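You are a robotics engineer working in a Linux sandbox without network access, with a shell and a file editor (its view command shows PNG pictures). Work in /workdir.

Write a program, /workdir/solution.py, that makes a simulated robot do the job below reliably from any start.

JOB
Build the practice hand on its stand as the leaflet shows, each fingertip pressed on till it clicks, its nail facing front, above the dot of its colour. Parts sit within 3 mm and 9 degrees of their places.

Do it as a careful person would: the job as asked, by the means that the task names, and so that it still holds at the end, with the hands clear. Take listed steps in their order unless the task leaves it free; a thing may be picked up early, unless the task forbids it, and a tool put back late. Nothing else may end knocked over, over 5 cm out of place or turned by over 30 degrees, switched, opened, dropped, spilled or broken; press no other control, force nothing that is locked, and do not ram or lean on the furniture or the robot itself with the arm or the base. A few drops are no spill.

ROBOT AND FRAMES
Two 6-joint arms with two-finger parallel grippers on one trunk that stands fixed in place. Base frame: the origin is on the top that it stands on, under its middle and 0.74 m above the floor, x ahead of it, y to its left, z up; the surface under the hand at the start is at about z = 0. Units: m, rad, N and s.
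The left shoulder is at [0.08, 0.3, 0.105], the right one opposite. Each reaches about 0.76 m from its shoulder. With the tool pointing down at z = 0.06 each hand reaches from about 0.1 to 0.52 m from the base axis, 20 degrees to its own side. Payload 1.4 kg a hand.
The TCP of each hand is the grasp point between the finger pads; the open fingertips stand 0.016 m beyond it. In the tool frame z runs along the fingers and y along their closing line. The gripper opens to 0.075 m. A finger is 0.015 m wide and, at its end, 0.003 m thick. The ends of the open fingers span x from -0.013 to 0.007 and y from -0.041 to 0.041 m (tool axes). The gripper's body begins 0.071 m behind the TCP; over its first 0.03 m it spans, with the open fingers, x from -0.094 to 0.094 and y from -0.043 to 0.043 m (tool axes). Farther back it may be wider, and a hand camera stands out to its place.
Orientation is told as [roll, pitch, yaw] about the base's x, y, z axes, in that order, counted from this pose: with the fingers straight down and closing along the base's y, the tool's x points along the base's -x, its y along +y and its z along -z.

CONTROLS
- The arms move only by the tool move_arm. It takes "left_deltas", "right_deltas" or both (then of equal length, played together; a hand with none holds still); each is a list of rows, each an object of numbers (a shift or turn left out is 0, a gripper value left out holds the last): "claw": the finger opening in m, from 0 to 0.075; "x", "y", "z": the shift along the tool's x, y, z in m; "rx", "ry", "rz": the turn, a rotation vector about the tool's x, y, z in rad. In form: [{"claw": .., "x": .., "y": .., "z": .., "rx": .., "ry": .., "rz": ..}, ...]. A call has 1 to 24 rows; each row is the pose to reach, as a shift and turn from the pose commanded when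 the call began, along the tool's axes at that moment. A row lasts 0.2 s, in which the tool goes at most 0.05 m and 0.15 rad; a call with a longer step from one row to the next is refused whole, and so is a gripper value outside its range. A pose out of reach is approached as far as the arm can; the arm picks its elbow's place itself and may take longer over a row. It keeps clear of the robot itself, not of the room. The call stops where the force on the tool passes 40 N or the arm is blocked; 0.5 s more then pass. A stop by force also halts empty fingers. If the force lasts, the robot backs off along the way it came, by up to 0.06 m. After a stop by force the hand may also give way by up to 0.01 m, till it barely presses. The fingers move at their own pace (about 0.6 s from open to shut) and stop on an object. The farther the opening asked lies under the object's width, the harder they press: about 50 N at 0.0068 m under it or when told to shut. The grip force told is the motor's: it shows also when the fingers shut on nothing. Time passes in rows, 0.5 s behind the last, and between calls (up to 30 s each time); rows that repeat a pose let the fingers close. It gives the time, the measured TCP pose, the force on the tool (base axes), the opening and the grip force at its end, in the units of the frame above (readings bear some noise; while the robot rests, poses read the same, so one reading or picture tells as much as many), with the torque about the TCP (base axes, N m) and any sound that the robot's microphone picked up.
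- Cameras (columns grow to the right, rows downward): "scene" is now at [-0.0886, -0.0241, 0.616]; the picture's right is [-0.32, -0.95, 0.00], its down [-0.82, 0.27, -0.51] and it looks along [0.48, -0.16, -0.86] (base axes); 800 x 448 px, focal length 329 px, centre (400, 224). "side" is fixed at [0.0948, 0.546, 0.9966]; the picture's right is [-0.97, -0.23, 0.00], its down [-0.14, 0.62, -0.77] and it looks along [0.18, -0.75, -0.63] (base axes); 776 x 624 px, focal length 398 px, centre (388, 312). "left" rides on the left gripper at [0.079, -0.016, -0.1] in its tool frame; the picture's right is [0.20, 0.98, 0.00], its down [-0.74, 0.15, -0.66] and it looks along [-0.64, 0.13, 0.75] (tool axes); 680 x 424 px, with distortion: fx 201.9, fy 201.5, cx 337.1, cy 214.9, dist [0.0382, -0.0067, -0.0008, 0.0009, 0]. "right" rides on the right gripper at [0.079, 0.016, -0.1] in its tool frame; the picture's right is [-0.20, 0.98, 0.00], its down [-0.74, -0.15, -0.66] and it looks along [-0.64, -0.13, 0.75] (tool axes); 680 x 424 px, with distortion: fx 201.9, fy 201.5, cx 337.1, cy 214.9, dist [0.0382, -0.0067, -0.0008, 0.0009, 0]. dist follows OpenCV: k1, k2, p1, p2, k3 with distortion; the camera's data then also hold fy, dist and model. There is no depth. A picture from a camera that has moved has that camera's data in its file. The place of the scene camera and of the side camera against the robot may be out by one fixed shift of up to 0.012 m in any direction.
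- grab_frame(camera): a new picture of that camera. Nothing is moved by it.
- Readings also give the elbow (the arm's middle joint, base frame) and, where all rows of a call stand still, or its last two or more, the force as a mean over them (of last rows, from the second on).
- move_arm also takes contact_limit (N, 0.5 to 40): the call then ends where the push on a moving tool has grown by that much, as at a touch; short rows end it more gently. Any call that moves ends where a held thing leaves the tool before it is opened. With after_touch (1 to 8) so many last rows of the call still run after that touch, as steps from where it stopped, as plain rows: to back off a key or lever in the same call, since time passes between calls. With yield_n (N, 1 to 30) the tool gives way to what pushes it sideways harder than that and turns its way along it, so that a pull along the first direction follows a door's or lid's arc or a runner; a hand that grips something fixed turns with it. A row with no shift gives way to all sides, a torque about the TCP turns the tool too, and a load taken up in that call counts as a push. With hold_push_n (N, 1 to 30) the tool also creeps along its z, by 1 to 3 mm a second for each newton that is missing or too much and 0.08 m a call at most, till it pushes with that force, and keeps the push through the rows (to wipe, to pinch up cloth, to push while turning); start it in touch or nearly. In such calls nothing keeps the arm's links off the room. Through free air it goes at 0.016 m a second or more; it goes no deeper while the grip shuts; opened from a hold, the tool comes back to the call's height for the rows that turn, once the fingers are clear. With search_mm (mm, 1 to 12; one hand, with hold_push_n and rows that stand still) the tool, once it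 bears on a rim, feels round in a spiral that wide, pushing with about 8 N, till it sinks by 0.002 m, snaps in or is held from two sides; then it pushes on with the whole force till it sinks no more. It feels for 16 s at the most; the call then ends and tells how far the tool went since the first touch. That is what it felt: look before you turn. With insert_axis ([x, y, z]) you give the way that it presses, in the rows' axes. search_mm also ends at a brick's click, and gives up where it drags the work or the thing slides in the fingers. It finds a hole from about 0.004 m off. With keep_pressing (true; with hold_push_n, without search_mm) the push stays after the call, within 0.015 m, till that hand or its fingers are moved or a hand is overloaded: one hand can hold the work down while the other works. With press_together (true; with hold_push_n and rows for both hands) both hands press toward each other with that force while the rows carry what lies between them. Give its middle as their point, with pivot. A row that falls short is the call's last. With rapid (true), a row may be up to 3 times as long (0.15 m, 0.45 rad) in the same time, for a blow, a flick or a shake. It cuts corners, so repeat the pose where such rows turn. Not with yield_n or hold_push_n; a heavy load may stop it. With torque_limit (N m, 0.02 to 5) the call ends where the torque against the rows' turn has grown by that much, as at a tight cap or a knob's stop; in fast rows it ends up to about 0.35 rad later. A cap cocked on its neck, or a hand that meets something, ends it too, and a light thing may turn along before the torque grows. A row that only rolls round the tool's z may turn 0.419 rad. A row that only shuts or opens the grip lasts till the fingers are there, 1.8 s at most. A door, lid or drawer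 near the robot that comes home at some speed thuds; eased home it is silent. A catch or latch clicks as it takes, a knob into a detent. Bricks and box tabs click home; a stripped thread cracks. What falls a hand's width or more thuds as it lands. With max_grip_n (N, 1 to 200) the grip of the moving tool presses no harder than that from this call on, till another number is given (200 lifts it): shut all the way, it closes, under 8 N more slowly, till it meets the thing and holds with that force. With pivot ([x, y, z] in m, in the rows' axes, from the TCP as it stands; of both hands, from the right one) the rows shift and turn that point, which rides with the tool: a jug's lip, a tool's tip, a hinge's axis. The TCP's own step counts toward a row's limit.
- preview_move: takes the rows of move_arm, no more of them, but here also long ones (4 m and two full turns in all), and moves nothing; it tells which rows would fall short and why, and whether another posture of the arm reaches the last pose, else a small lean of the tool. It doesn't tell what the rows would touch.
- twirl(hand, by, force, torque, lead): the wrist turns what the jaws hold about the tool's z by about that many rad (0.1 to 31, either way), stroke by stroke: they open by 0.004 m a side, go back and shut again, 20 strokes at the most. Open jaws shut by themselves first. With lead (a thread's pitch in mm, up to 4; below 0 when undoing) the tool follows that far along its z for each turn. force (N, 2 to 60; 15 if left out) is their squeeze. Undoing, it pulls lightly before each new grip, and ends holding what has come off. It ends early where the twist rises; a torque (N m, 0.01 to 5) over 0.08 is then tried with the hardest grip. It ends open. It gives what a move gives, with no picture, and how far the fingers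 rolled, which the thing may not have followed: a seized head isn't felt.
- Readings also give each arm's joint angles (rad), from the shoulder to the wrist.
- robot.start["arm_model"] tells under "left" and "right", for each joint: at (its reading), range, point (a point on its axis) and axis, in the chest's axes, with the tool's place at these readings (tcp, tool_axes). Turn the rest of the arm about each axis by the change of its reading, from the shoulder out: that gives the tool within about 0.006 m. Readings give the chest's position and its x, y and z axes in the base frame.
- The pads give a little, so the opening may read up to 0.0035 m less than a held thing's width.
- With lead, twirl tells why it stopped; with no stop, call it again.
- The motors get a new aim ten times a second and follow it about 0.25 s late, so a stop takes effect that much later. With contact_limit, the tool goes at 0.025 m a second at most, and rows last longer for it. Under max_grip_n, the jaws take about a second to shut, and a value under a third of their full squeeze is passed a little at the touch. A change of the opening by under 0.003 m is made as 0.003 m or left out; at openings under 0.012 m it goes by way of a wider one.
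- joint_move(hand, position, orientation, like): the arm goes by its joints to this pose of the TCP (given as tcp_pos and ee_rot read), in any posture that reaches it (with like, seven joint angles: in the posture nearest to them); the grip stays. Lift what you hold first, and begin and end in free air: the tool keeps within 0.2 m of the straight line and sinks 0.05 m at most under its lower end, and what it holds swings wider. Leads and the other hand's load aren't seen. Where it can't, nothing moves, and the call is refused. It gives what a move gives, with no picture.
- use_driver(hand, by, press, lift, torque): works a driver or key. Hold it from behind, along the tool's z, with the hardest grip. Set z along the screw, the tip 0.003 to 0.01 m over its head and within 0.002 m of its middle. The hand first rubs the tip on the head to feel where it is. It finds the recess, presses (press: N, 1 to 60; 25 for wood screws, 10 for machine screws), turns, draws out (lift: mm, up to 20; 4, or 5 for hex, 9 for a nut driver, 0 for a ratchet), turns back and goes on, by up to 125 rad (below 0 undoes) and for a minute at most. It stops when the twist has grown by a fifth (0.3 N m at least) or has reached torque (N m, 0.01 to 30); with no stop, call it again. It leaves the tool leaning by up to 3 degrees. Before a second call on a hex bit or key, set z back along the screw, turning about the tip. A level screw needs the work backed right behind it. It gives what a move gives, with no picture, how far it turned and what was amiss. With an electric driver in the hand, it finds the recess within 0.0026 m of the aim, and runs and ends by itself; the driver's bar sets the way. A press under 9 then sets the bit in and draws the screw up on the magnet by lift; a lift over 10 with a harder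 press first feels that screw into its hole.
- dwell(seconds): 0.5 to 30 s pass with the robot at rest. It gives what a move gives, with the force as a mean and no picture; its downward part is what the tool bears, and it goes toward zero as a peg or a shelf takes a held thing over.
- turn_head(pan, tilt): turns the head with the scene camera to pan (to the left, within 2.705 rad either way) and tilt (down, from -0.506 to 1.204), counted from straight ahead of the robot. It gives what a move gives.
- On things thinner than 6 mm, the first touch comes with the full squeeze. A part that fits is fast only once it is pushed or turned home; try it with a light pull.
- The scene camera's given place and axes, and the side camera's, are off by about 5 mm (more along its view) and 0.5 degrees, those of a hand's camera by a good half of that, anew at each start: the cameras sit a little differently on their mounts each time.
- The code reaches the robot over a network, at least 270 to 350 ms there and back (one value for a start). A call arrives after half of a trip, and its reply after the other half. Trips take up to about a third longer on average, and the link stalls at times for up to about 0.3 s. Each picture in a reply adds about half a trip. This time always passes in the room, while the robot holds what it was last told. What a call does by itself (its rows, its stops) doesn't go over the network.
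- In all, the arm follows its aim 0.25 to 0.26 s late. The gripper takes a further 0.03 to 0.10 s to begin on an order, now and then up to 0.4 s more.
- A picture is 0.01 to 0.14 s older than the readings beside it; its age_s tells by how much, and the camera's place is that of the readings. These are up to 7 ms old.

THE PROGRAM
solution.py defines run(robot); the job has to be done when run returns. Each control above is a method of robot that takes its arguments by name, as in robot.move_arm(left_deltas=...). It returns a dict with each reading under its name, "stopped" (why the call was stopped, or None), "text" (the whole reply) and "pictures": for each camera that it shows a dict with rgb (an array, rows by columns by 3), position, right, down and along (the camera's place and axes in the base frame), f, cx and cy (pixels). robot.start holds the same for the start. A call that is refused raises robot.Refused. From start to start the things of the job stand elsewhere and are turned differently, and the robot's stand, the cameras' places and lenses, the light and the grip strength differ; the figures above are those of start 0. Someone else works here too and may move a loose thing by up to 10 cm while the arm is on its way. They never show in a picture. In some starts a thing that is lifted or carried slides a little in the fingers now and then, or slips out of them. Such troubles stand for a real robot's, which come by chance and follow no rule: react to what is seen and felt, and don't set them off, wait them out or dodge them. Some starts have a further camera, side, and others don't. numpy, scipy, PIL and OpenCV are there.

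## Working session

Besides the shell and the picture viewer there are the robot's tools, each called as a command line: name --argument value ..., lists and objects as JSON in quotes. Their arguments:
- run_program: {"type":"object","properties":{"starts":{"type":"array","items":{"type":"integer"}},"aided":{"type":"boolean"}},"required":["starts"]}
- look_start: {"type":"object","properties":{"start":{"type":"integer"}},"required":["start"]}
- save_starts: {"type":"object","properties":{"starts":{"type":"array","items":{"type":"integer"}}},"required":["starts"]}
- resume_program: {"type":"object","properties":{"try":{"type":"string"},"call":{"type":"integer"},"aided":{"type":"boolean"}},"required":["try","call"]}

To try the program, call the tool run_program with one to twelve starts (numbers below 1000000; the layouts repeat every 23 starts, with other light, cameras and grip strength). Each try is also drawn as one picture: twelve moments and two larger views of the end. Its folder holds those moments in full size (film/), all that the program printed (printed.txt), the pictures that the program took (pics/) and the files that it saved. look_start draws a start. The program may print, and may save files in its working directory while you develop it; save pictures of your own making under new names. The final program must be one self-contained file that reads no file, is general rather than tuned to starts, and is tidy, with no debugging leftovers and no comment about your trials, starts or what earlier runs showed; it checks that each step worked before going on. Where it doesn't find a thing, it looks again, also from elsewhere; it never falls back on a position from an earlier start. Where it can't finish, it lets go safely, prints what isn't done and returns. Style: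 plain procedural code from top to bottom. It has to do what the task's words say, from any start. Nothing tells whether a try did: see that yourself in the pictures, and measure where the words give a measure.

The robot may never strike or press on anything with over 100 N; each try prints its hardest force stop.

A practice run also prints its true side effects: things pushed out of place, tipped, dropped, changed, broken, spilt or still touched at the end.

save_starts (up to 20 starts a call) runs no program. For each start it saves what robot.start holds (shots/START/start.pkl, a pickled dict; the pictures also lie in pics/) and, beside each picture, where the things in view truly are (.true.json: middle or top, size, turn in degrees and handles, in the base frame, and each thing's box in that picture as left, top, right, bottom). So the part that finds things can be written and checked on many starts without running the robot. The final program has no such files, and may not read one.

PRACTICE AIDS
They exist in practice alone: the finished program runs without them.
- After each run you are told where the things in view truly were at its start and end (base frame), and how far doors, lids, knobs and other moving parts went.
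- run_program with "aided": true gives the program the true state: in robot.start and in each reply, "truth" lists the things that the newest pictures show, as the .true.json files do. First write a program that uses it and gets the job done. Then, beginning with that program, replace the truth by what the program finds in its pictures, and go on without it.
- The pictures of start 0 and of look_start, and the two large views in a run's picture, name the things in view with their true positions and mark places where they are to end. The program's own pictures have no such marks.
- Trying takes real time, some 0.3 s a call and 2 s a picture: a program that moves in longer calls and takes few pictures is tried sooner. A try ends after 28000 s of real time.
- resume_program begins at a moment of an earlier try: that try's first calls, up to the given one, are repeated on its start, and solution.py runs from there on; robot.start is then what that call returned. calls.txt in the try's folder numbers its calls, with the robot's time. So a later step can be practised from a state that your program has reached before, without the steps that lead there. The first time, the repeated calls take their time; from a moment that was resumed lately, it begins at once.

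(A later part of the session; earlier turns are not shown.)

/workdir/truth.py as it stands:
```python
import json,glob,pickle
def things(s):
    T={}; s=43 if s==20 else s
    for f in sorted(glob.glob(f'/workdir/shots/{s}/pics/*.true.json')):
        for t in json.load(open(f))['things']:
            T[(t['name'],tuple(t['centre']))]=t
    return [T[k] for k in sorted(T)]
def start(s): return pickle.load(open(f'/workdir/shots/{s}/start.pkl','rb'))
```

run_program --starts '[2,19]'

```text
start 2: the program ran to its end; ended at 177 s after 51 calls; force stops 0; side effects: none; picture: runs/027_start2/film.png
truly, at the start (base frame, m): hand stand middle [0.395, -0.277, 0.012], turned 116.0 degrees; practice little finger middle [0.12, -0.127, 0.033], turned 135.0 degrees; wrist piece middle [0.685, -0.43, 0.033], turned 138.0 degrees; palm piece middle [0.614, -0.507, 0.055], turned 138.0 degrees; practice finger middle [0.175, -0.182, 0.041], turned 135.0 degrees; practice long finger middle [0.093, -0.1, 0.047], turned 135.0 degrees; practice finger middle [0.065, -0.072, 0.041], turned 135.0 degrees; practice thumb middle [0.018, -0.141, 0.027], turned 97.0 degrees; blue fingertip middle [0.219, -0.084, 0.034], turned 135.0 degrees; teal fingertip middle [0.136, -0.001, 0.034], turned 135.0 degrees; yellow fingertip middle [0.246, -0.111, 0.034], turned 135.0 degrees; pink fingertip middle [0.164, -0.029, 0.034], turned 135.0 degrees; red fingertip middle [0.191, -0.056, 0.034], turned 135.0 degrees; practice hand leaflet middle [0.283, -0.591, 0.133], turned 143.0 degrees; palm holder middle [0.648, -0.47, 0.01], turned 138.0 degrees; finger holder middle [0.156, -0.092, 0.012], turned 135.0 degrees
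truly, at the end (base frame, m): hand stand middle [0.395, -0.277, 0.012], turned 116.0 degrees; practice little finger middle [0.12, -0.127, 0.033], turned 135.0 degrees; wrist piece middle [0.685, -0.43, 0.033], turned 138.0 degrees; palm piece middle [0.614, -0.507, 0.055], turned 138.0 degrees; practice finger middle [0.175, -0.182, 0.041], turned 135.0 degrees; practice long finger middle [0.093, -0.1, 0.047], turned 135.0 degrees; practice finger middle [0.065, -0.072, 0.041], turned 135.0 degrees; practice thumb middle [0.018, -0.141, 0.027], turned 97.0 degrees; blue fingertip middle [0.219, -0.084, 0.034], turned 135.0 degrees; teal fingertip middle [0.136, -0.001, 0.034], turned 135.0 degrees; yellow fingertip middle [0.246, -0.111, 0.034], turned 135.0 degrees; pink fingertip middle [0.164, -0.029, 0.034], turned 135.0 degrees; red fingertip middle [0.191, -0.056, 0.034], turned 135.0 degrees; buffer block middle [-0.147, -0.288, 0.023], turned 115.0 degrees; finger holder middle [0.156, -0.092, 0.012], turned 135.0 degrees; purple t-shirt middle [-0.18, 0.041, 0.046], its own corners (two of the hem, then the upper outer ends) [[-0.28, 0.001, 0.002], [-0.244, 0.011, 0.002], [-0.221, -0.056, 0.031], [-0.23, -0.045, 0.004]], the middle of its top edge [-0.124, 0.067, 0.079], 12% lying open

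start 19: the program ran to its end; ended at 152 s after 49 calls; force stops 0; side effects: none; picture: runs/027_start19/film.png
truly, at the start (base frame, m): hand stand middle [0.269, -0.214, 0.012], turned 143.0 degrees; practice little finger middle [0.355, -0.475, 0.033], turned -90.0 degrees; wrist piece middle [0.178, 0.144, 0.033], turned -98.0 degrees; palm piece middle [0.282, 0.128, 0.055], turned -98.0 degrees; practice finger middle [0.355, -0.397, 0.041], turned -90.0 degrees; practice long finger middle [0.355, -0.514, 0.047], turned -90.0 degrees; practice finger middle [0.355, -0.553, 0.041], turned -90.0 degrees; practice thumb middle [0.441, -0.42, 0.027], turned 160.0 degrees; blue fingertip middle [0.255, -0.436, 0.034], turned -90.0 degrees; yellow fingertip middle [0.255, -0.397, 0.034], turned -90.0 degrees; pink fingertip middle [0.255, -0.514, 0.034], turned -90.0 degrees; red fingertip middle [0.255, -0.475, 0.034], turned -90.0 degrees; finger holder middle [0.305, -0.475, 0.012], turned -90.0 degrees; palm holder middle [0.233, 0.136, 0.01], turned -98.0 degrees; practice hand leaflet middle [0.513, 0.013, 0.133], turned -93.0 degrees; purple t-shirt middle [0.449, -0.806, 0.046], its own corners (two of the hem, then the upper outer ends) [[0.547, -0.849, 0.002], [0.515, -0.83, 0.002], [0.545, -0.767, 0.031], [0.544, -0.78, 0.004]], the middle of its top edge [0.39, -0.785, 0.079], 12% lying open
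truly, at the end (base frame, m): hand stand middle [0.269, -0.214, 0.012], turned 143.0 degrees; practice little finger middle [0.355, -0.475, 0.033], turned -90.0 degrees; wrist piece middle [0.178, 0.144, 0.033], turned -98.0 degrees; palm piece middle [0.282, 0.128, 0.055], turned -98.0 degrees; practice finger middle [0.355, -0.397, 0.041], turned -90.0 degrees; practice long finger middle [0.355, -0.514, 0.047], turned -90.0 degrees; practice finger middle [0.355, -0.553, 0.041], turned -90.0 degrees; practice thumb middle [0.441, -0.42, 0.027], turned 160.0 degrees; blue fingertip middle [0.255, -0.436, 0.034], turned -90.0 degrees; teal fingertip middle [0.255, -0.553, 0.034], turned -90.0 degrees; yellow fingertip middle [0.255, -0.397, 0.034], turned -90.0 degrees; pink fingertip middle [0.255, -0.514, 0.034], turned -90.0 degrees; red fingertip middle [0.255, -0.475, 0.034], turned -90.0 degrees; finger holder middle [0.305, -0.475, 0.012], turned -90.0 degrees; buffer block middle [0.658, -0.55, 0.023], turned -110.0 degrees; practice nail stick middle [0.718, -0.43, 0.014], turned -170.0 degrees
```

```bash
cd /workdir; ls; ls src; wc -l src/*; tail -40 runs/027_start2/log.txt; echo ------; tail -40 runs/027_start19/log.txt
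```

```text
__pycache__
armdata.pkl
armfit.py
armfit2.py
armfit3.py
ba.py
ba0.pkl
ba1.pkl
body1.pkl
calib.py
calib2.py
cams0.pkl
cv.py
dev.py
dv.py
gripcams.pkl
gv.pkl
lib0.py
mkviews.py
o1
o2
old
par.json
pics
rp.py
runs
sba.py
shapes0.py
shots
showpar.py
solution.py
src
st
start0
sv.py
sv1.pkl
sv2.pkl
sv_last.pkl
svv.py
t1.py
t10.py
t11.py
t12.py
t13.py
t14.py
t15.py
t16.py
t17.py
t18.py
t19.py
t2.py
t3.py
t4.py
t5.py
t6.py
t7.py
t8.py
t9.py
tl.py
truth.py
v
views0.pkl
views1.pkl
xl.py
zv.py
a_math.py
b_arm.py
c_sight.py
d_view.py
e_shapes.py
f_track.py
g_room.py
h_move.py
i_plan.py
i_regrip.py
j_find.py
j_plates.py
j_spots.py
k_hands.py
m_run.py
   83 src/a_math.py
   87 src/b_arm.py
  162 src/c_sight.py
   37 src/d_view.py
  133 src/e_shapes.py
  325 src/f_track.py
  126 src/g_room.py
  125 src/h_move.py
  103 src/i_plan.py
  132 src/i_regrip.py
   40 src/j_find.py
  152 src/j_plates.py
  162 src/j_spots.py
  179 src/k_hands.py
   56 src/m_run.py
 1902 total
SURVEY missing ['thumb'] cpu 14 call 36
IDENT thumb [ 0.017 -0.14   0.026] 4 tilt 0 cpu 32 call 49
CHECKPOINT survey call 51
PLAN wrist R t55 p180 SEAT 1.1 cpu 39 call 51
Traceback (most recent call last):
  File "<string>", line 60, in run
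  File "solution.py", line 8, in run
    job=new_job(Spy(robot)); get_ready(job); survey(job); checkpoint(job,'survey'); build(job)
                                                                                    ~~~~~^^^^^
  File "/workdir/src/m_run.py", line 49, in build
    move_part(job, moves[0][0], name, *moves[0][1:])
    ~~~~~~~~~^^^^^^^^^^^^^^^^^^^^^^^^^^^^^^^^^^^^^^^
  File "solution.py", line 5, in move_part
    _mp(job,hand,name,grip,place)
    ~~~^^^^^^^^^^^^^^^^^^^^^^^^^^
  File "/workdir/src/m_run.py", line 32, in move_part
    grasp(job, hand, name, grip)
    ~~~~~^^^^^^^^^^^^^^^^^^^^^^^
  File "<string>", line 45, in g
  File "/workdir/src/k_hands.py", line 37, in grasp
    travel(job, hand, way_out(job, hand, backward(foot_of(job, hand), tool(BACK_OFF)), claw)[-1], claw)
    ~~~~~~^^^^^^^^^^^^^^^^^^^^^^^^^^^^^^^^^^^^^^^^^^^^^^^^^^^^^^^^^^^^^^^^^^^^^^^^^^^^^^^^^^^^^^^^^^^^^
  File "/workdir/src/i_plan.py", line 95, in travel
    go_to(job, hand, goal, claw)
    ~~~~~^^^^^^^^^^^^^^^^^^^^^^^
  File "/workdir/src/i_plan.py", line 102, in go_to
    require(corners is not None, 'there is no free way')
    ~~~~~~~^^^^^^^^^^^^^^^^^^^^^^^^^^^^^^^^^^^^^^^^^^^^^
  File "/workdir/src/h_move.py", line 14, in require
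    raise RuntimeError(trouble)
RuntimeError: there is no free way
END cpu 53 call 51
------
SURVEY missing ['thumb'] cpu 14 call 37
IDENT thumb [ 0.442 -0.424  0.027] 4 tilt 0 cpu 23 call 47
CHECKPOINT survey call 49
PLAN wrist R t20 p180 SEAT 0.5 cpu 29 call 49
Traceback (most recent call last):
  File "<string>", line 60, in run
  File "solution.py", line 8, in run
    job=new_job(Spy(robot)); get_ready(job); survey(job); checkpoint(job,'survey'); build(job)
                                                                                    ~~~~~^^^^^
  File "/workdir/src/m_run.py", line 49, in build
    move_part(job, moves[0][0], name, *moves[0][1:])
    ~~~~~~~~~^^^^^^^^^^^^^^^^^^^^^^^^^^^^^^^^^^^^^^^
  File "solution.py", line 5, in move_part
    _mp(job,hand,name,grip,place)
    ~~~^^^^^^^^^^^^^^^^^^^^^^^^^^
  File "/workdir/src/m_run.py", line 32, in move_part
    grasp(job, hand, name, grip)
    ~~~~~^^^^^^^^^^^^^^^^^^^^^^^
  File "<string>", line 45, in g
  File "/workdir/src/k_hands.py", line 37, in grasp
    travel(job, hand, way_out(job, hand, backward(foot_of(job, hand), tool(BACK_OFF)), claw)[-1], claw)
    ~~~~~~^^^^^^^^^^^^^^^^^^^^^^^^^^^^^^^^^^^^^^^^^^^^^^^^^^^^^^^^^^^^^^^^^^^^^^^^^^^^^^^^^^^^^^^^^^^^^
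  File "/workdir/src/i_plan.py", line 95, in travel
    go_to(job, hand, goal, claw)
    ~~~~~^^^^^^^^^^^^^^^^^^^^^^^
  File "/workdir/src/i_plan.py", line 102, in go_to
    require(corners is not None, 'there is no free way')
    ~~~~~~~^^^^^^^^^^^^^^^^^^^^^^^^^^^^^^^^^^^^^^^^^^^^^
  File "/workdir/src/h_move.py", line 14, in require
    raise RuntimeError(trouble)
RuntimeError: there is no free way
END cpu 36 call 49
```

```bash
cd /workdir; cat solution.py; cat xl.py; cat dv.py
```

```text
exec(open('/workdir/xl.py').read())
_mp=move_part
def move_part(job,hand,name,grip,place):
    if name in TIPS and not job.get('cp'): job['cp']=1; checkpoint(job,'tips')
    _mp(job,hand,name,grip,place)
@logged
def run(robot):
    job=new_job(Spy(robot)); get_ready(job); survey(job); checkpoint(job,'survey'); build(job)
"experiment helpers: logging wrappers"
import sys; sys.path.insert(0,'/workdir')
exec(open('/workdir/dv.py').read())
import truth as TR
NV=[0]; CALLS=[0]; T0=time.process_time()
class Spy:
    def __init__(s,r): s.r=r; s.start=r.start; s.Refused=r.Refused; s.lastpic=None; s.truth=None
    def __getattr__(s,k):
        f=getattr(s.r,k)
        def g(**a):
            CALLS[0]+=1; r=f(**a)
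            if k=='grab_frame': s.lastpic=r['pictures'][a['camera']]; s.truth=r.get('truth')
            else:
                extra=[l for l in r['text'].split('\n') if l and not l.startswith(('left_','right_','chest','clock','head','right joints allow','left joints allow'))]
                if extra or r['stopped']: print('   ! call',CALLS[0],k,r['stopped'],extra)
            return r
        return g
def state(job): return deepcopy({k:v for k,v in job.items() if k not in('robot','reading')})
def mm(v): return ' '.join('%.1f'%(x*1e3) for x in v)
def short(n): return n[:3]+n[5:6].strip()
def jpg(p): return dict(p,rgb=cv2.imencode('.png',p['rgb'])[1])
_look=look
def look(job,hand,names=None,tries=1,tag=''):
    before={n:inverse(camera_of(job,hand))@where(job,n) for n in known(job)}; pre=state(job)
    v=_look(job,hand,names,tries); NV[0]+=1; os.makedirs('views',exist_ok=True)
    held=job['arms'][hand]['holds']; f=sys._getframe(1)
    tag=tag or (f.f_back.f_code.co_name+'?' if f.f_code.co_name=='make_sure' else f.f_code.co_name)
    print('  look',NV[0],tag,' '.join('%s %.0f'%(short(n),100*x['support']) for n,x in v['lines'].items() if len(x['uv'])>25),'' if held is None else '| '+mm(offset(before[held],inverse(v['camera'])@where(job,held))))
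    cv2.imwrite('views/%03d.jpg'%NV[0],draw(v,v['lines'],3,(200,70,280,220),'%d %s'%(NV[0],tag)))
    pickle.dump(dict(pic=jpg(job['robot'].lastpic),state=state(job),pre=pre,hand=hand,tag=tag),open('views/%03d.pkl'%NV[0],'wb'))
    return v
def checkpoint(job,name,**more):
    pickle.dump((state(job),more),open(f'cp_{name}.pkl','wb')); print('CHECKPOINT',name,'call',CALLS[0])
def resume(robot,path):
    job,more=pickle.load(open(path,'rb')); job['robot']=Spy(robot); note(job,robot.start if 'right_tcp_pos' in robot.start else robot.dwell(seconds=.5)); return job,more
def desc(G): return 't%.0f p%.0f'%(np.degrees(np.arctan2((-G[2,0]),-G[2,2])),np.degrees(np.arctan2(-G[0,1],G[1,1])))
def pdesc(p): return 'SEAT' if p['final'] else p['on'][:1]+('sock' if p['socket'] else 'up' if p['seat'][2,2]>.9 else 'lie')
def F(job,h):
    r=job['reading']; return np.array(r.get(h+'_mean force',r[h+'_wrist_force']))
def FT(job,h): return 'F '+' '.join('%.0f'%x for x in F(job,h))+' gap %.1f'%(job['arms'][h]['gap']*1e3)
def start_of(robot): return int(os.getcwd().split('start')[-1])
def wrap(name,after):
    f=globals()[name]
    def g(*a,**k):
        c=CALLS[0]; r=f(*a,**k); after(r,CALLS[0]-c,*a,**k); return r
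    g.__name__=name; globals()[name]=g
def cpu(): return 'cpu %.0f call %d'%(time.process_time()-T0,CALLS[0])
wrap('trim',lambda r,c,job,h,rid,goal,*a:print('    trim',c,mm(offset(goal,where(job,h)@rid))))
wrap('land',lambda r,c,job,h,n,on,S,aside:print('   land',mm(aside),':',mm(misfit(job,n,on,S)-np.eye(6)[2]*peg_length(n)),FT(job,h)))
wrap('push',lambda r,c,job,h,n,on,S,st:print('   push','wiggle %g'%st[0][2] if len(st)>8 else '%.1f %gN'%(st[-1][0]*1e3,st[-1][1]),':',mm(r),FT(job,h)))
wrap('let_go',lambda r,c,job,h,n,pl,g:print('RESULT',n,pdesc(pl),n in job['done'],mm(offset(SEATS[n][1] if pl['final'] else pl['seat'],job['things'][n]['pose'])),cpu()))
wrap('plan_moves',lambda P,c,job,n:print('PLAN',n,' > '.join(h[0].upper()+' '+desc(g['tool'])+' '+pdesc(p) for h,g,p in P)+' %.1f'%P[0][2]['total'] if P else 'NONE',cpu()))
wrap('identify',lambda n,c,job,spot,shots:print('IDENT',n,spot['middle'],len(shots),'' if n is None else 'tilt %.0f'%(np.arccos(where(job,n)[2,2])/DEG),cpu()))
wrap('search_near',lambda r,c,job,v,n,sp:print('   search',n,r))
wrap('find_in_place',lambda r,c,job,shots:print('SURVEY missing',missing(job),cpu()))
wrap('grasp',lambda r,c,job,h,n,g:print('   grasped',FT(job,h),'of %.1f'%(g['width']*1e3)))
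def logged(main):
    def run(robot):
        out=sys.stdout; sys.stdout=open('log.txt','w',buffering=1)
        try: main(robot)
        except Exception:
            import traceback; traceback.print_exc(file=sys.stdout)
        print('END',cpu()); sys.stdout=out
    return run
"dev loader: execs src pieces + drawing helpers"
import glob,pickle,sys,time,json,os
for _f in sorted(glob.glob('/workdir/src/*.py')): exec(compile(open(_f).read(),_f,'exec'))
np.set_printoptions(precision=3,suppress=True,linewidth=220)
def draw(view,lines,z=2,crop=None,txt=None):
    im=(np.clip(view['rgb'][:,:,::-1]*.85,0,1)**.8*255).astype(np.uint8)
    x0=y0=0
    if crop is not None:
        x0,y0,w,h=[int(c) for c in crop]; x0=int(np.clip(x0,0,im.shape[1]-w)); y0=int(np.clip(y0,0,im.shape[0]-h)); im=im[y0:y0+h,x0:x0+w]
    im=cv2.resize(im,None,fx=z,fy=z,interpolation=cv2.INTER_CUBIC)
    for l in (lines.values() if isinstance(lines,dict) else lines):
        for i,uv in enumerate(l['uv']):
            c=(0,220,0) if 'weight' not in l or l['weight'][i]>.2 else (0,0,255)
            p=((uv-[x0,y0]+0.5)*z-0.5)
            if z>=2.5: cv2.circle(im,(int(p[0]*16),int(p[1]*16)),12,c,-1,cv2.LINE_AA,4)
            else: cv2.circle(im,(int(round(p[0])),int(round(p[1]))),0,c,-1)
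    if txt is not None: cv2.putText(im,str(txt),(5,20),0,0.55,(0,0,255),2)
    return im
def tile(ims,n,path):
    ims=list(ims)
    while len(ims)%n: ims.append(ims[0]*0)
    cv2.imwrite(path,np.vstack([np.hstack(ims[i:i+n]) for i in range(0,len(ims),n)]))
TN={'hand stand':'stand','practice little finger':'little finger','practice finger':'finger','practice long finger':'long finger','practice thumb':'thumb','wrist piece':'wrist','palm piece':'palm','finger holder':'finger holder','palm holder':'palm holder',**{c+' fingertip':c+' tip' for c in('red','pink','yellow','teal','blue')}}
def true_poses(things):
    "upright things only are right"
    out={}
    for t in things:
        n=TN.get(t['name'])
        if 'leaflet' in t['name']: out['leaflet']=pose(turn(EZ*t['yaw']*DEG),[*t['centre'][:2],.024])@shift(.123,-.0444,0)
        if n is None: continue
        c=np.array(t['centre']); R=turn(EZ*t['yaw']*DEG)
        z=PLATES[n]*MM if n in PLATES else t['foot_top_z'][0]+(0 if n in TIPS else .016 if n=='wrist' else .02 if n=='palm' else .014)
        T=pose(R,[c[0],c[1],z])
        if n=='palm': T=T@shift(-0.0126,0,0)
        if n=='finger': out.setdefault('_f',[]).append(T)
        elif t['tilt']<12: out[n]=T
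    if 'finger holder' in out:
        for T in out.get('_f',[]): out['index finger' if (inverse(out['finger holder'])@T)[0,3]>0 else 'ring finger']=T
    out.pop('_f',0)
    return out
def seed_truth(job,things,spread=1.):
    TP=true_poses(things)
    for n in PLATES:
        if n in TP: put(job,n,None,TP[n],doubt(spread,spread/2,0.05,0.1))
    for n,T in TP.items():
        if n in PLATES: continue
        on,S=STORES[n]
        if on not in TP: continue
        if norm((TP[on]@S)[:3,3]-T[:3,3])<.004: put(job,n,on,S,doubt(.4,1.5,.7,.2))
        else: put(job,n,None,T,doubt(1.5,3,5 if n=='wrist' else 1,1))
```

```bash
cd /workdir; cat src/a_math.py src/b_arm.py src/d_view.py src/g_room.py
```

```text
"""Build the practice hand on its stand."""
from copy import deepcopy

import cv2
import numpy as np
from scipy import ndimage
from scipy.sparse.csgraph import dijkstra
from scipy.spatial import ConvexHull
from scipy.spatial.transform import Rotation

MM = 0.001
DEG = np.pi / 180
EX, EY, EZ = np.eye(3)


# ---------------------------------------------------------------- poses

def turn(v):
    return cv2.Rodrigues(np.array(v, float))[0]


def turn_vector(R):
    return Rotation.from_matrix(R).as_rotvec()


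def pose(R=None, p=(0, 0, 0)):
    T = np.eye(4)
    if R is not None:
        T[:3, :3] = R
    T[:3, 3] = p
    return T


def shift(x, y, z):
    return pose(p=(x, y, z))


def spin(axis, angle):
    return pose(turn(axis * angle))


def inverse(T):
    return pose(T[:3, :3].T, -T[:3, :3].T @ T[:3, 3])


def carry(T, points):
    return points @ T[:3, :3].T + T[:3, 3]


def nudged(T, d):
    """T shifted by d[:3] and turned by d[3:], both in its own axes."""
    return T @ pose(turn(d[3:]), d[:3])


def offset(A, B):
    """The nudge that takes pose A to pose B."""
    D = inverse(A) @ B
    return np.r_[D[:3, 3], turn_vector(D[:3, :3])]


def swing(A, B):
    """The matrix that turns a small nudge of pose A into that of pose B, which rides on A."""
    D = inverse(B) @ A
    R = D[:3, :3]
    return np.block([[R, np.cross(np.eye(3), D[:3, 3]) @ R], [np.zeros((3, 3)), R]])


def moved(T, v):
    return pose(T[:3, :3], T[:3, 3] + v)


def doubt(place, angle, tilt=None, height=None):
    """Standard deviations of a pose, from millimetres and degrees."""
    tilt, height = angle if tilt is None else tilt, place if height is None else height
    return np.array([place * MM, place * MM, height * MM, tilt * DEG, tilt * DEG, angle * DEG])


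def norm(v):
    return np.linalg.norm(v, axis=-1)


def unit(v):
    return v / np.maximum(norm(v), 1e-12)[..., None]


# ---------------------------------------------------------------- the arms' geometry

HANDS = ('left', 'right')
SIDE = {'left': 1, 'right': -1}
OTHER = {'left': 'right', 'right': 'left'}
POINTING_DOWN = np.diag([-1.0, 1, -1])
AXES = (2, 1, 1, 1, 0, 2)
LINKS = np.array([[0, 0, 0.105], [0.02, 0, 0], [0, 0, 0.264], [-0.06, 0, 0.245], [0, 0, 0.0739], [0, 0, 0]])
TCP = shift(0.044, 0, 0.1665)
LOWEST = np.array([-2.58, -1.536, 0.5, -1.536, -1.536, -2.059])
HIGHEST = np.array([2.58, 2.059, 3.054, 1.536, 1.536, 2.059])
MASSES = ((1, [0, 0, 0.13], 1.0), (2, [-0.05, 0, 0.13], 0.9), (3, [0, 0, 0.06], 0.45), (4, [0.04, 0, 0], 0.4), (5, [0, 0, 0.06], 0.8))
FLEX = np.array([0, 0.74, 0.59, 3.8, 10.2, 0]) * 0.001
DROOP = np.array([0, 0.6, 0.4, 1.9, 1.7, 0]) * 0.001
BACKLASH = np.array([2.7, 1.1, 0.1, 0.2, 0.9, 0.3]) * 0.001
STIFFNESS = np.array([80.0, 80, 80, 10, 10, 10])
FOOT = {hand: shift(0.06, 0.3 * SIDE[hand], 0) for hand in HANDS}
PARKED = {hand: np.array([0.9 * SIDE[hand], -0.45, 1.35, 1.2, 0, 0]) for hand in HANDS}
FOOT_LEAN = np.array([5.4, 0.5, -1.5, -1.3, -16.6, 0]) * 0.001
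MOUNT = {hand: spin(EZ, (-90 - 11.7 * SIDE[hand]) * DEG) @ spin(EX, 41.06 * DEG) @ spin(EZ, np.pi) for hand in HANDS}
MOUNT = {hand: moved(MOUNT[hand], [0.079, -0.0163 * SIDE[hand], -0.1003]) for hand in HANDS}


def link_frames(foot, q):
    """Poses of the six links, and last of the tool, for joint angles q (..., 6)."""
    frames = [foot]
    for k, axis in enumerate(AXES):
        a, b = (axis + 1) % 3, (axis + 2) % 3
        step = np.tile(shift(*LINKS[k]), q.shape[:-1] + (1, 1))
        step[..., a, a] = step[..., b, b] = np.cos(q[..., k])
        step[..., b, a], step[..., a, b] = np.sin(q[..., k]), -np.sin(q[..., k])
        frames.append(frames[-1] @ step)
    return frames[1:] + [frames[-1] @ TCP]


def forward(foot, q):
    return link_frames(foot, q)[-1]


def backward(foot, T):
    """Joint angles for the tool poses T (..., 4, 4); nan where they are out of reach."""
    T = inverse(foot) @ T @ inverse(TCP)
    x, y, z = np.moveaxis(T[..., :3, 3], -1, 0)
    swivel = np.arctan2(y, x)
    c, s = np.cos(swivel)[..., None], np.sin(swivel)[..., None]
    out, aside = c * T[..., 0, :3] + s * T[..., 1, :3], c * T[..., 1, :3] - s * T[..., 0, :3]
    pitch = np.arctan2(out[..., 2], T[..., 2, 2]) % (2 * np.pi)
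    x = np.hypot(x, y) - LINKS[1, 0] - LINKS[4, 2] * np.sin(pitch)
    z = z - LINKS[0, 2] - LINKS[4, 2] * np.cos(pitch)
    upper, lower = norm(LINKS[2]), norm(LINKS[3])
    bend = (x * x + z * z - upper ** 2 - lower ** 2) / (2 * upper * lower)
    bend = np.arccos(np.where(abs(bend) < 1, bend, np.nan))
    shoulder = np.arctan2(x, z) - np.arctan2(lower * np.sin(bend), upper + lower * np.cos(bend))
    elbow = bend - np.arctan2(LINKS[3, 0], LINKS[3, 2])
    return np.stack([swivel, shoulder, elbow, pitch - shoulder - elbow, -np.arcsin(aside[..., 2].clip(-1, 1)),
                     np.arctan2(aside[..., 0], aside[..., 1])], -1)


def joint_slopes(foot, q, T):
    """The nudge of pose T, which rides on the tool, for a turn of each joint."""
    return np.array([swing(F, T)[:, 3 + axis] for F, axis in zip(link_frames(foot, q), AXES)]).T


def torques(frames, place, force):
    """The torque about each joint of a force at a place."""
    joints = np.stack([F[..., :3, 3] for F in frames[:6]], -2)
    axes = np.stack([F[..., :3, axis] for F, axis in zip(frames, AXES)], -2)
    return (np.cross(place[..., None, :] - joints, force) * axes).sum(-1)


def sag(q, effort=0.0):
    """How far the links hang off what their motors read, under their weight and the torques of a push."""
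    frames = link_frames(np.eye(4), q)
    load = sum(torques(frames, frames[k][..., :3, :3] @ middle + frames[k][..., :3, 3], -9.81 * mass * EZ) * (np.arange(6) <= k)
               for k, middle, mass in MASSES) - effort
    return FLEX * load + DROOP * np.tanh(load / 0.1)


def read_tool(reading, hand):
    return pose(Rotation.from_euler('xyz', reading[hand + '_ee_rot']).as_matrix() @ POINTING_DOWN, reading[hand + '_tcp_pos'])


def camera_as_told(picture):
    U, _, V = np.linalg.svd(np.c_[picture['right'], picture['down'], picture['along']])
    return pose(U @ V, picture['position'])


# ---------------------------------------------------------------- pictures

SKIN, GREY, PURPLE, WHITE, DARK, RED, PINK, YELLOW, TEAL, BLUE, HOLE, STEEL = range(12)
HUES = {SKIN: (-35, 24, 0.06, 0.16), RED: (7, 17, 0.4, 0.7), PINK: (28, 19, 0.15, 0.35), YELLOW: (-82, 22, 0.25, 0.6),
        TEAL: (178, 25, 0.2, 0.5), BLUE: (127, 25, 0.3, 0.55)}


def ramp(x, low, high):
    return np.clip((x - low) / (high - low), 0, 1)


def table_tint(picture):
    """The colour cast of a camera, from the bright surfaces in its picture."""
    rgb = picture['rgb'][8:230:4, ::4].reshape(-1, 3) + 4.0
    rgb = rgb[rgb[:, 1] >= np.percentile(rgb[:, 1], 60)]
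    return np.median(rgb / rgb[:, 1:2], 0)


def prepare(picture, tint):
    """The picture without distortion and colour cast, with a map of likeness for each colour."""
    f = np.array([picture['f'], picture.get('fy', picture['f'])])
    centre = np.array([picture['cx'], picture['cy']]) - 0.5
    K = np.array([[f[0], 0, centre[0]], [0, f[1], centre[1]], [0, 0, 1]])
    h, w = picture['rgb'].shape[:2]
    u, v = cv2.initUndistortRectifyMap(K, np.array(picture.get('dist', np.zeros(5)), float), None, K, (w, h), cv2.CV_32FC1)
    rgb = cv2.remap((picture['rgb'] + np.float32(4)) / tint.astype(np.float32), u, v, cv2.INTER_CUBIC, borderMode=cv2.BORDER_REPLICATE)
    rgb = np.maximum(rgb, 1) / np.percentile(rgb[:h // 2:3, ::3, 1], 90)
    red, green, blue = np.log(cv2.GaussianBlur(rgb, (0, 0), 0.6)).transpose(2, 0, 1)
    depth, hue = cv2.cartToPolar(red - green, blue - green, angleInDegrees=True)
    like = {c: ramp(abs((hue - middle + 180) % 360 - 180), width, width / 2) * ramp(depth, low, high)
            for c, (middle, width, low, high) in HUES.items()}
    like.update(dict.fromkeys((GREY, PURPLE, DARK, HOLE), -4 * green))
    like.update({WHITE: 4 * green, STEEL: -like[SKIN]})
    valid = np.minimum(np.minimum(u, w - 1 - u), np.minimum(v - 2, h - 1 - v))
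    return dict(rgb=rgb, like=like, valid=valid, f=f, centre=centre, hue=hue, depth=depth)


# ---------------------------------------------------------------- keeping clear of things

def jaw_balls():
    balls = []
    for z in (16, 12, 8, 3, -2, -8, -14, -21, -29, -38, -47, -56, -65):
        back, front, thin, thick = (np.interp(z, JAW[:, 0], JAW[:, k]) for k in range(1, 5))
        for t in np.linspace(0, 1, int((front - back) / (5 if z > -15 else 11)) + 2):
            balls += [(back + t * (front - back), y, z, 0) for y in (0, thin + t * (thick - thin))]
    return np.array(balls) * MM


def string_of_balls(a, b, count):
    return np.linspace(a, b, count) * MM


JAW_BALLS = jaw_balls()
BODY_BALLS = np.vstack([string_of_balls((x, -44, -79, 12), (x, 44, -79, 12), 6) for x in (-86, -66, -46, -26, -6)]
                       + [string_of_balls((-44, 0, -110, 34), (-44, 0, -185, 34), 4), string_of_balls((-88, -25, -98, 13), (-88, 25, -98, 13), 3)])
CAMERA_BALLS = string_of_balls((-15, 0, -135, 8), (65, 16, -120, 8), 6), string_of_balls((88, 17, -113, 24), (0, 0, 0, 0), 1)
LINK_BALLS = {1: string_of_balls((0, 0, 0, 55), (0, 0, 264, 48), 7),
              2: np.vstack([string_of_balls((-55, 0, 20, 42), (-60, 0, 245, 38), 7)]),
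              3: string_of_balls((-15, 0, 74, 34), (-80, 0, 74, 34), 3)}


def gripper_balls(hand, gap):
    """Balls (x, y, z, radius) that cover the gripper, in the tool's axes."""
    jaw = JAW_BALLS + [0, gap / 2, 0, 0]
    return np.vstack([jaw, jaw * [1, -1, 1, 1], BODY_BALLS, np.vstack(CAMERA_BALLS) * [1, -SIDE[hand], 1, 1]])


def balls_at(T, balls):
    places = balls[:, :3] @ np.swapaxes(T[..., :3, :3], -1, -2) + T[..., None, :3, 3]
    return np.concatenate([places, np.broadcast_to(balls[:, 3:], places.shape[:-1] + (1,))], -1)


def arm_balls(foot, q):
    frames = link_frames(foot, q)
    return np.concatenate([balls_at(frames[k], balls) for k, balls in LINK_BALLS.items()], -2)


def distance(lofts, points):
    """How far points lie outside the lofts; below zero inside."""
    nearest = np.full(len(points), np.inf)
    x, y, z = points.T
    for rows in lofts:
        a, b, r, x0, y0 = (np.interp(z, rows[:, 0], rows[:, k]) if np.ptp(rows[:, k]) else rows[0, k] for k in range(1, 6))
        u, v = abs(x - x0) - a + r, abs(y - y0) - b + r
        side = np.hypot(np.maximum(u, 0), np.maximum(v, 0)) + np.minimum(np.maximum(u, v), 0) - r
        end = np.maximum(rows[0, 0] - z, z - rows[-1, 0])
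        nearest = np.minimum(nearest, np.hypot(np.maximum(side, 0), np.maximum(end, 0)) + np.minimum(np.maximum(side, end), 0))
    return nearest


def obstacle(shape, T, margin=0.0):
    return dict(lofts=shape['lofts'], middle=carry(T, shape['centre']), radius=shape['radius'], back=inverse(T), margin=margin)


def clearance(obstacles, balls, enough=0.03):
    """For each set of balls (sets, balls, 4) the least room to the obstacles, up to what is enough."""
    room = np.full(len(balls), enough)
    middle = balls[..., :3].mean(1)
    radius = (norm(balls[..., :3] - middle[:, None]) + balls[..., 3]).max(1)
    for thing in obstacles:
        reach = thing['radius'] + thing['margin'] + enough
        near = np.flatnonzero(norm(middle - thing['middle']) < radius + reach)
        row, column = np.nonzero(((balls[near, :, :3] - thing['middle']) ** 2).sum(-1) < (balls[near, :, 3] + reach) ** 2)
        if len(row):
            close = balls[near[row], column]
            np.minimum.at(room, near[row], distance(thing['lofts'], carry(thing['back'], close[:, :3])) - close[:, 3] - thing['margin'])
    return room


def post(x, y, low, high, radius):
    """An upright cylinder as an obstacle."""
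    half = (high - low) / 2
    lofts = [loft([(-half, radius, radius, radius), (half, radius, radius, radius)])]
    return obstacle(dict(lofts=lofts, centre=np.zeros(3), radius=np.hypot(half, radius)), shift(x, y, low + half))


def rides_on(job, name, carrier):
    while name not in (carrier, None, *HANDS):
        name = job['things'][name]['on']
    return name == carrier


def surroundings(job, hand, without=()):
    """What an arm has to keep clear of; the other one is parked while it works."""
    other, foot = OTHER[hand], foot_of(job, OTHER[hand])
    things = [obstacle(SHAPES[name], where(job, name), 0.008 * (name == 'leaflet')) for name in known(job)
              if name not in without and not rides_on(job, name, hand)]
    balls = [arm_balls(foot, PARKED[other]), balls_at(forward(foot, PARKED[other]), OTHER_HAND)]
    robot = [post(x, y, z - r, z + r, r) for x, y, z, r in np.vstack(balls)] + [post(0.06, 0.3 * SIDE[other], 0, 0.1, 0.06)]
    return things + robot + job['room'] + CAMERA_POLE


def load_balls(name, held):
    """Points on a part that has pose `held` in the tool's axes."""
    bulk = SHAPES[name]['bulk']
    _, keep = np.unique(np.rint(bulk / 0.005), axis=0, return_index=True)
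    return np.c_[carry(held, bulk[keep]), np.zeros(len(keep))]


def room_for(job, hand, q, balls, obstacles, enough=0.03):
    """The room that the arm, and the balls that ride on its tool, have at joint angles q (n, 6); -1 out of range."""
    room, read = np.full(len(q), -1.0), q - misreading(job['arms'][hand])
    fine = np.flatnonzero(np.all((read > LOWEST + 0.03) & (read < HIGHEST - 0.03), 1))
    foot, own_foot = foot_of(job, hand), [post(0.06, 0.3 * SIDE[hand], 0, 0.11, 0.07)]
    for k in range(0, len(fine), 200):
        rows = fine[k:k + 200]
        links, tool = arm_balls(foot, q[rows]), forward(foot, q[rows])
        bulky = balls_at(tool, OTHER_HAND)[:, :, None]
        itself = (norm(bulky[..., :3] - links[:, None, :7, :3]) - bulky[..., 3] - links[:, None, :7, 3]).min((1, 2))
        placed = balls_at(tool, balls)
        above_table = np.minimum(*[(b[..., 2] - b[..., 3] - sample(job['clutter'], b[..., :2] / CELL + 50)).min(1) for b in (placed, links[:, 2:])])
        wrist = carry(inverse(foot), (tool @ inverse(TCP))[:, :3, 3])
        off_axis = wrist[:, 0] * np.cos(q[rows, 0]) + wrist[:, 1] * np.sin(q[rows, 0]) - 0.045
        refused = [norm((read[rows] - each) * JOINT_REACH) - 0.02 for each in job['arms'][hand]['refused']]
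        room[rows] = np.min([clearance(obstacles + own_foot, placed, enough), clearance(obstacles, links[:, 2:], enough), itself + 0.012, above_table, off_axis, *refused], 0)
    return room


CELL = 0.02
OTHER_HAND = np.array([(0, 0, -5, 45), (-40, 0, -60, 70), (-44, 0, -150, 45), (85, 0, -113, 40), (25, 0, -128, 25)]) * MM
CAMERA_POLE = [post(0, 0, 0, 0.03, 0.05)] + [post(-0.22 * z, 0, z, z + 0.1, 0.045) for z in np.arange(0, 0.6, 0.1)]
```

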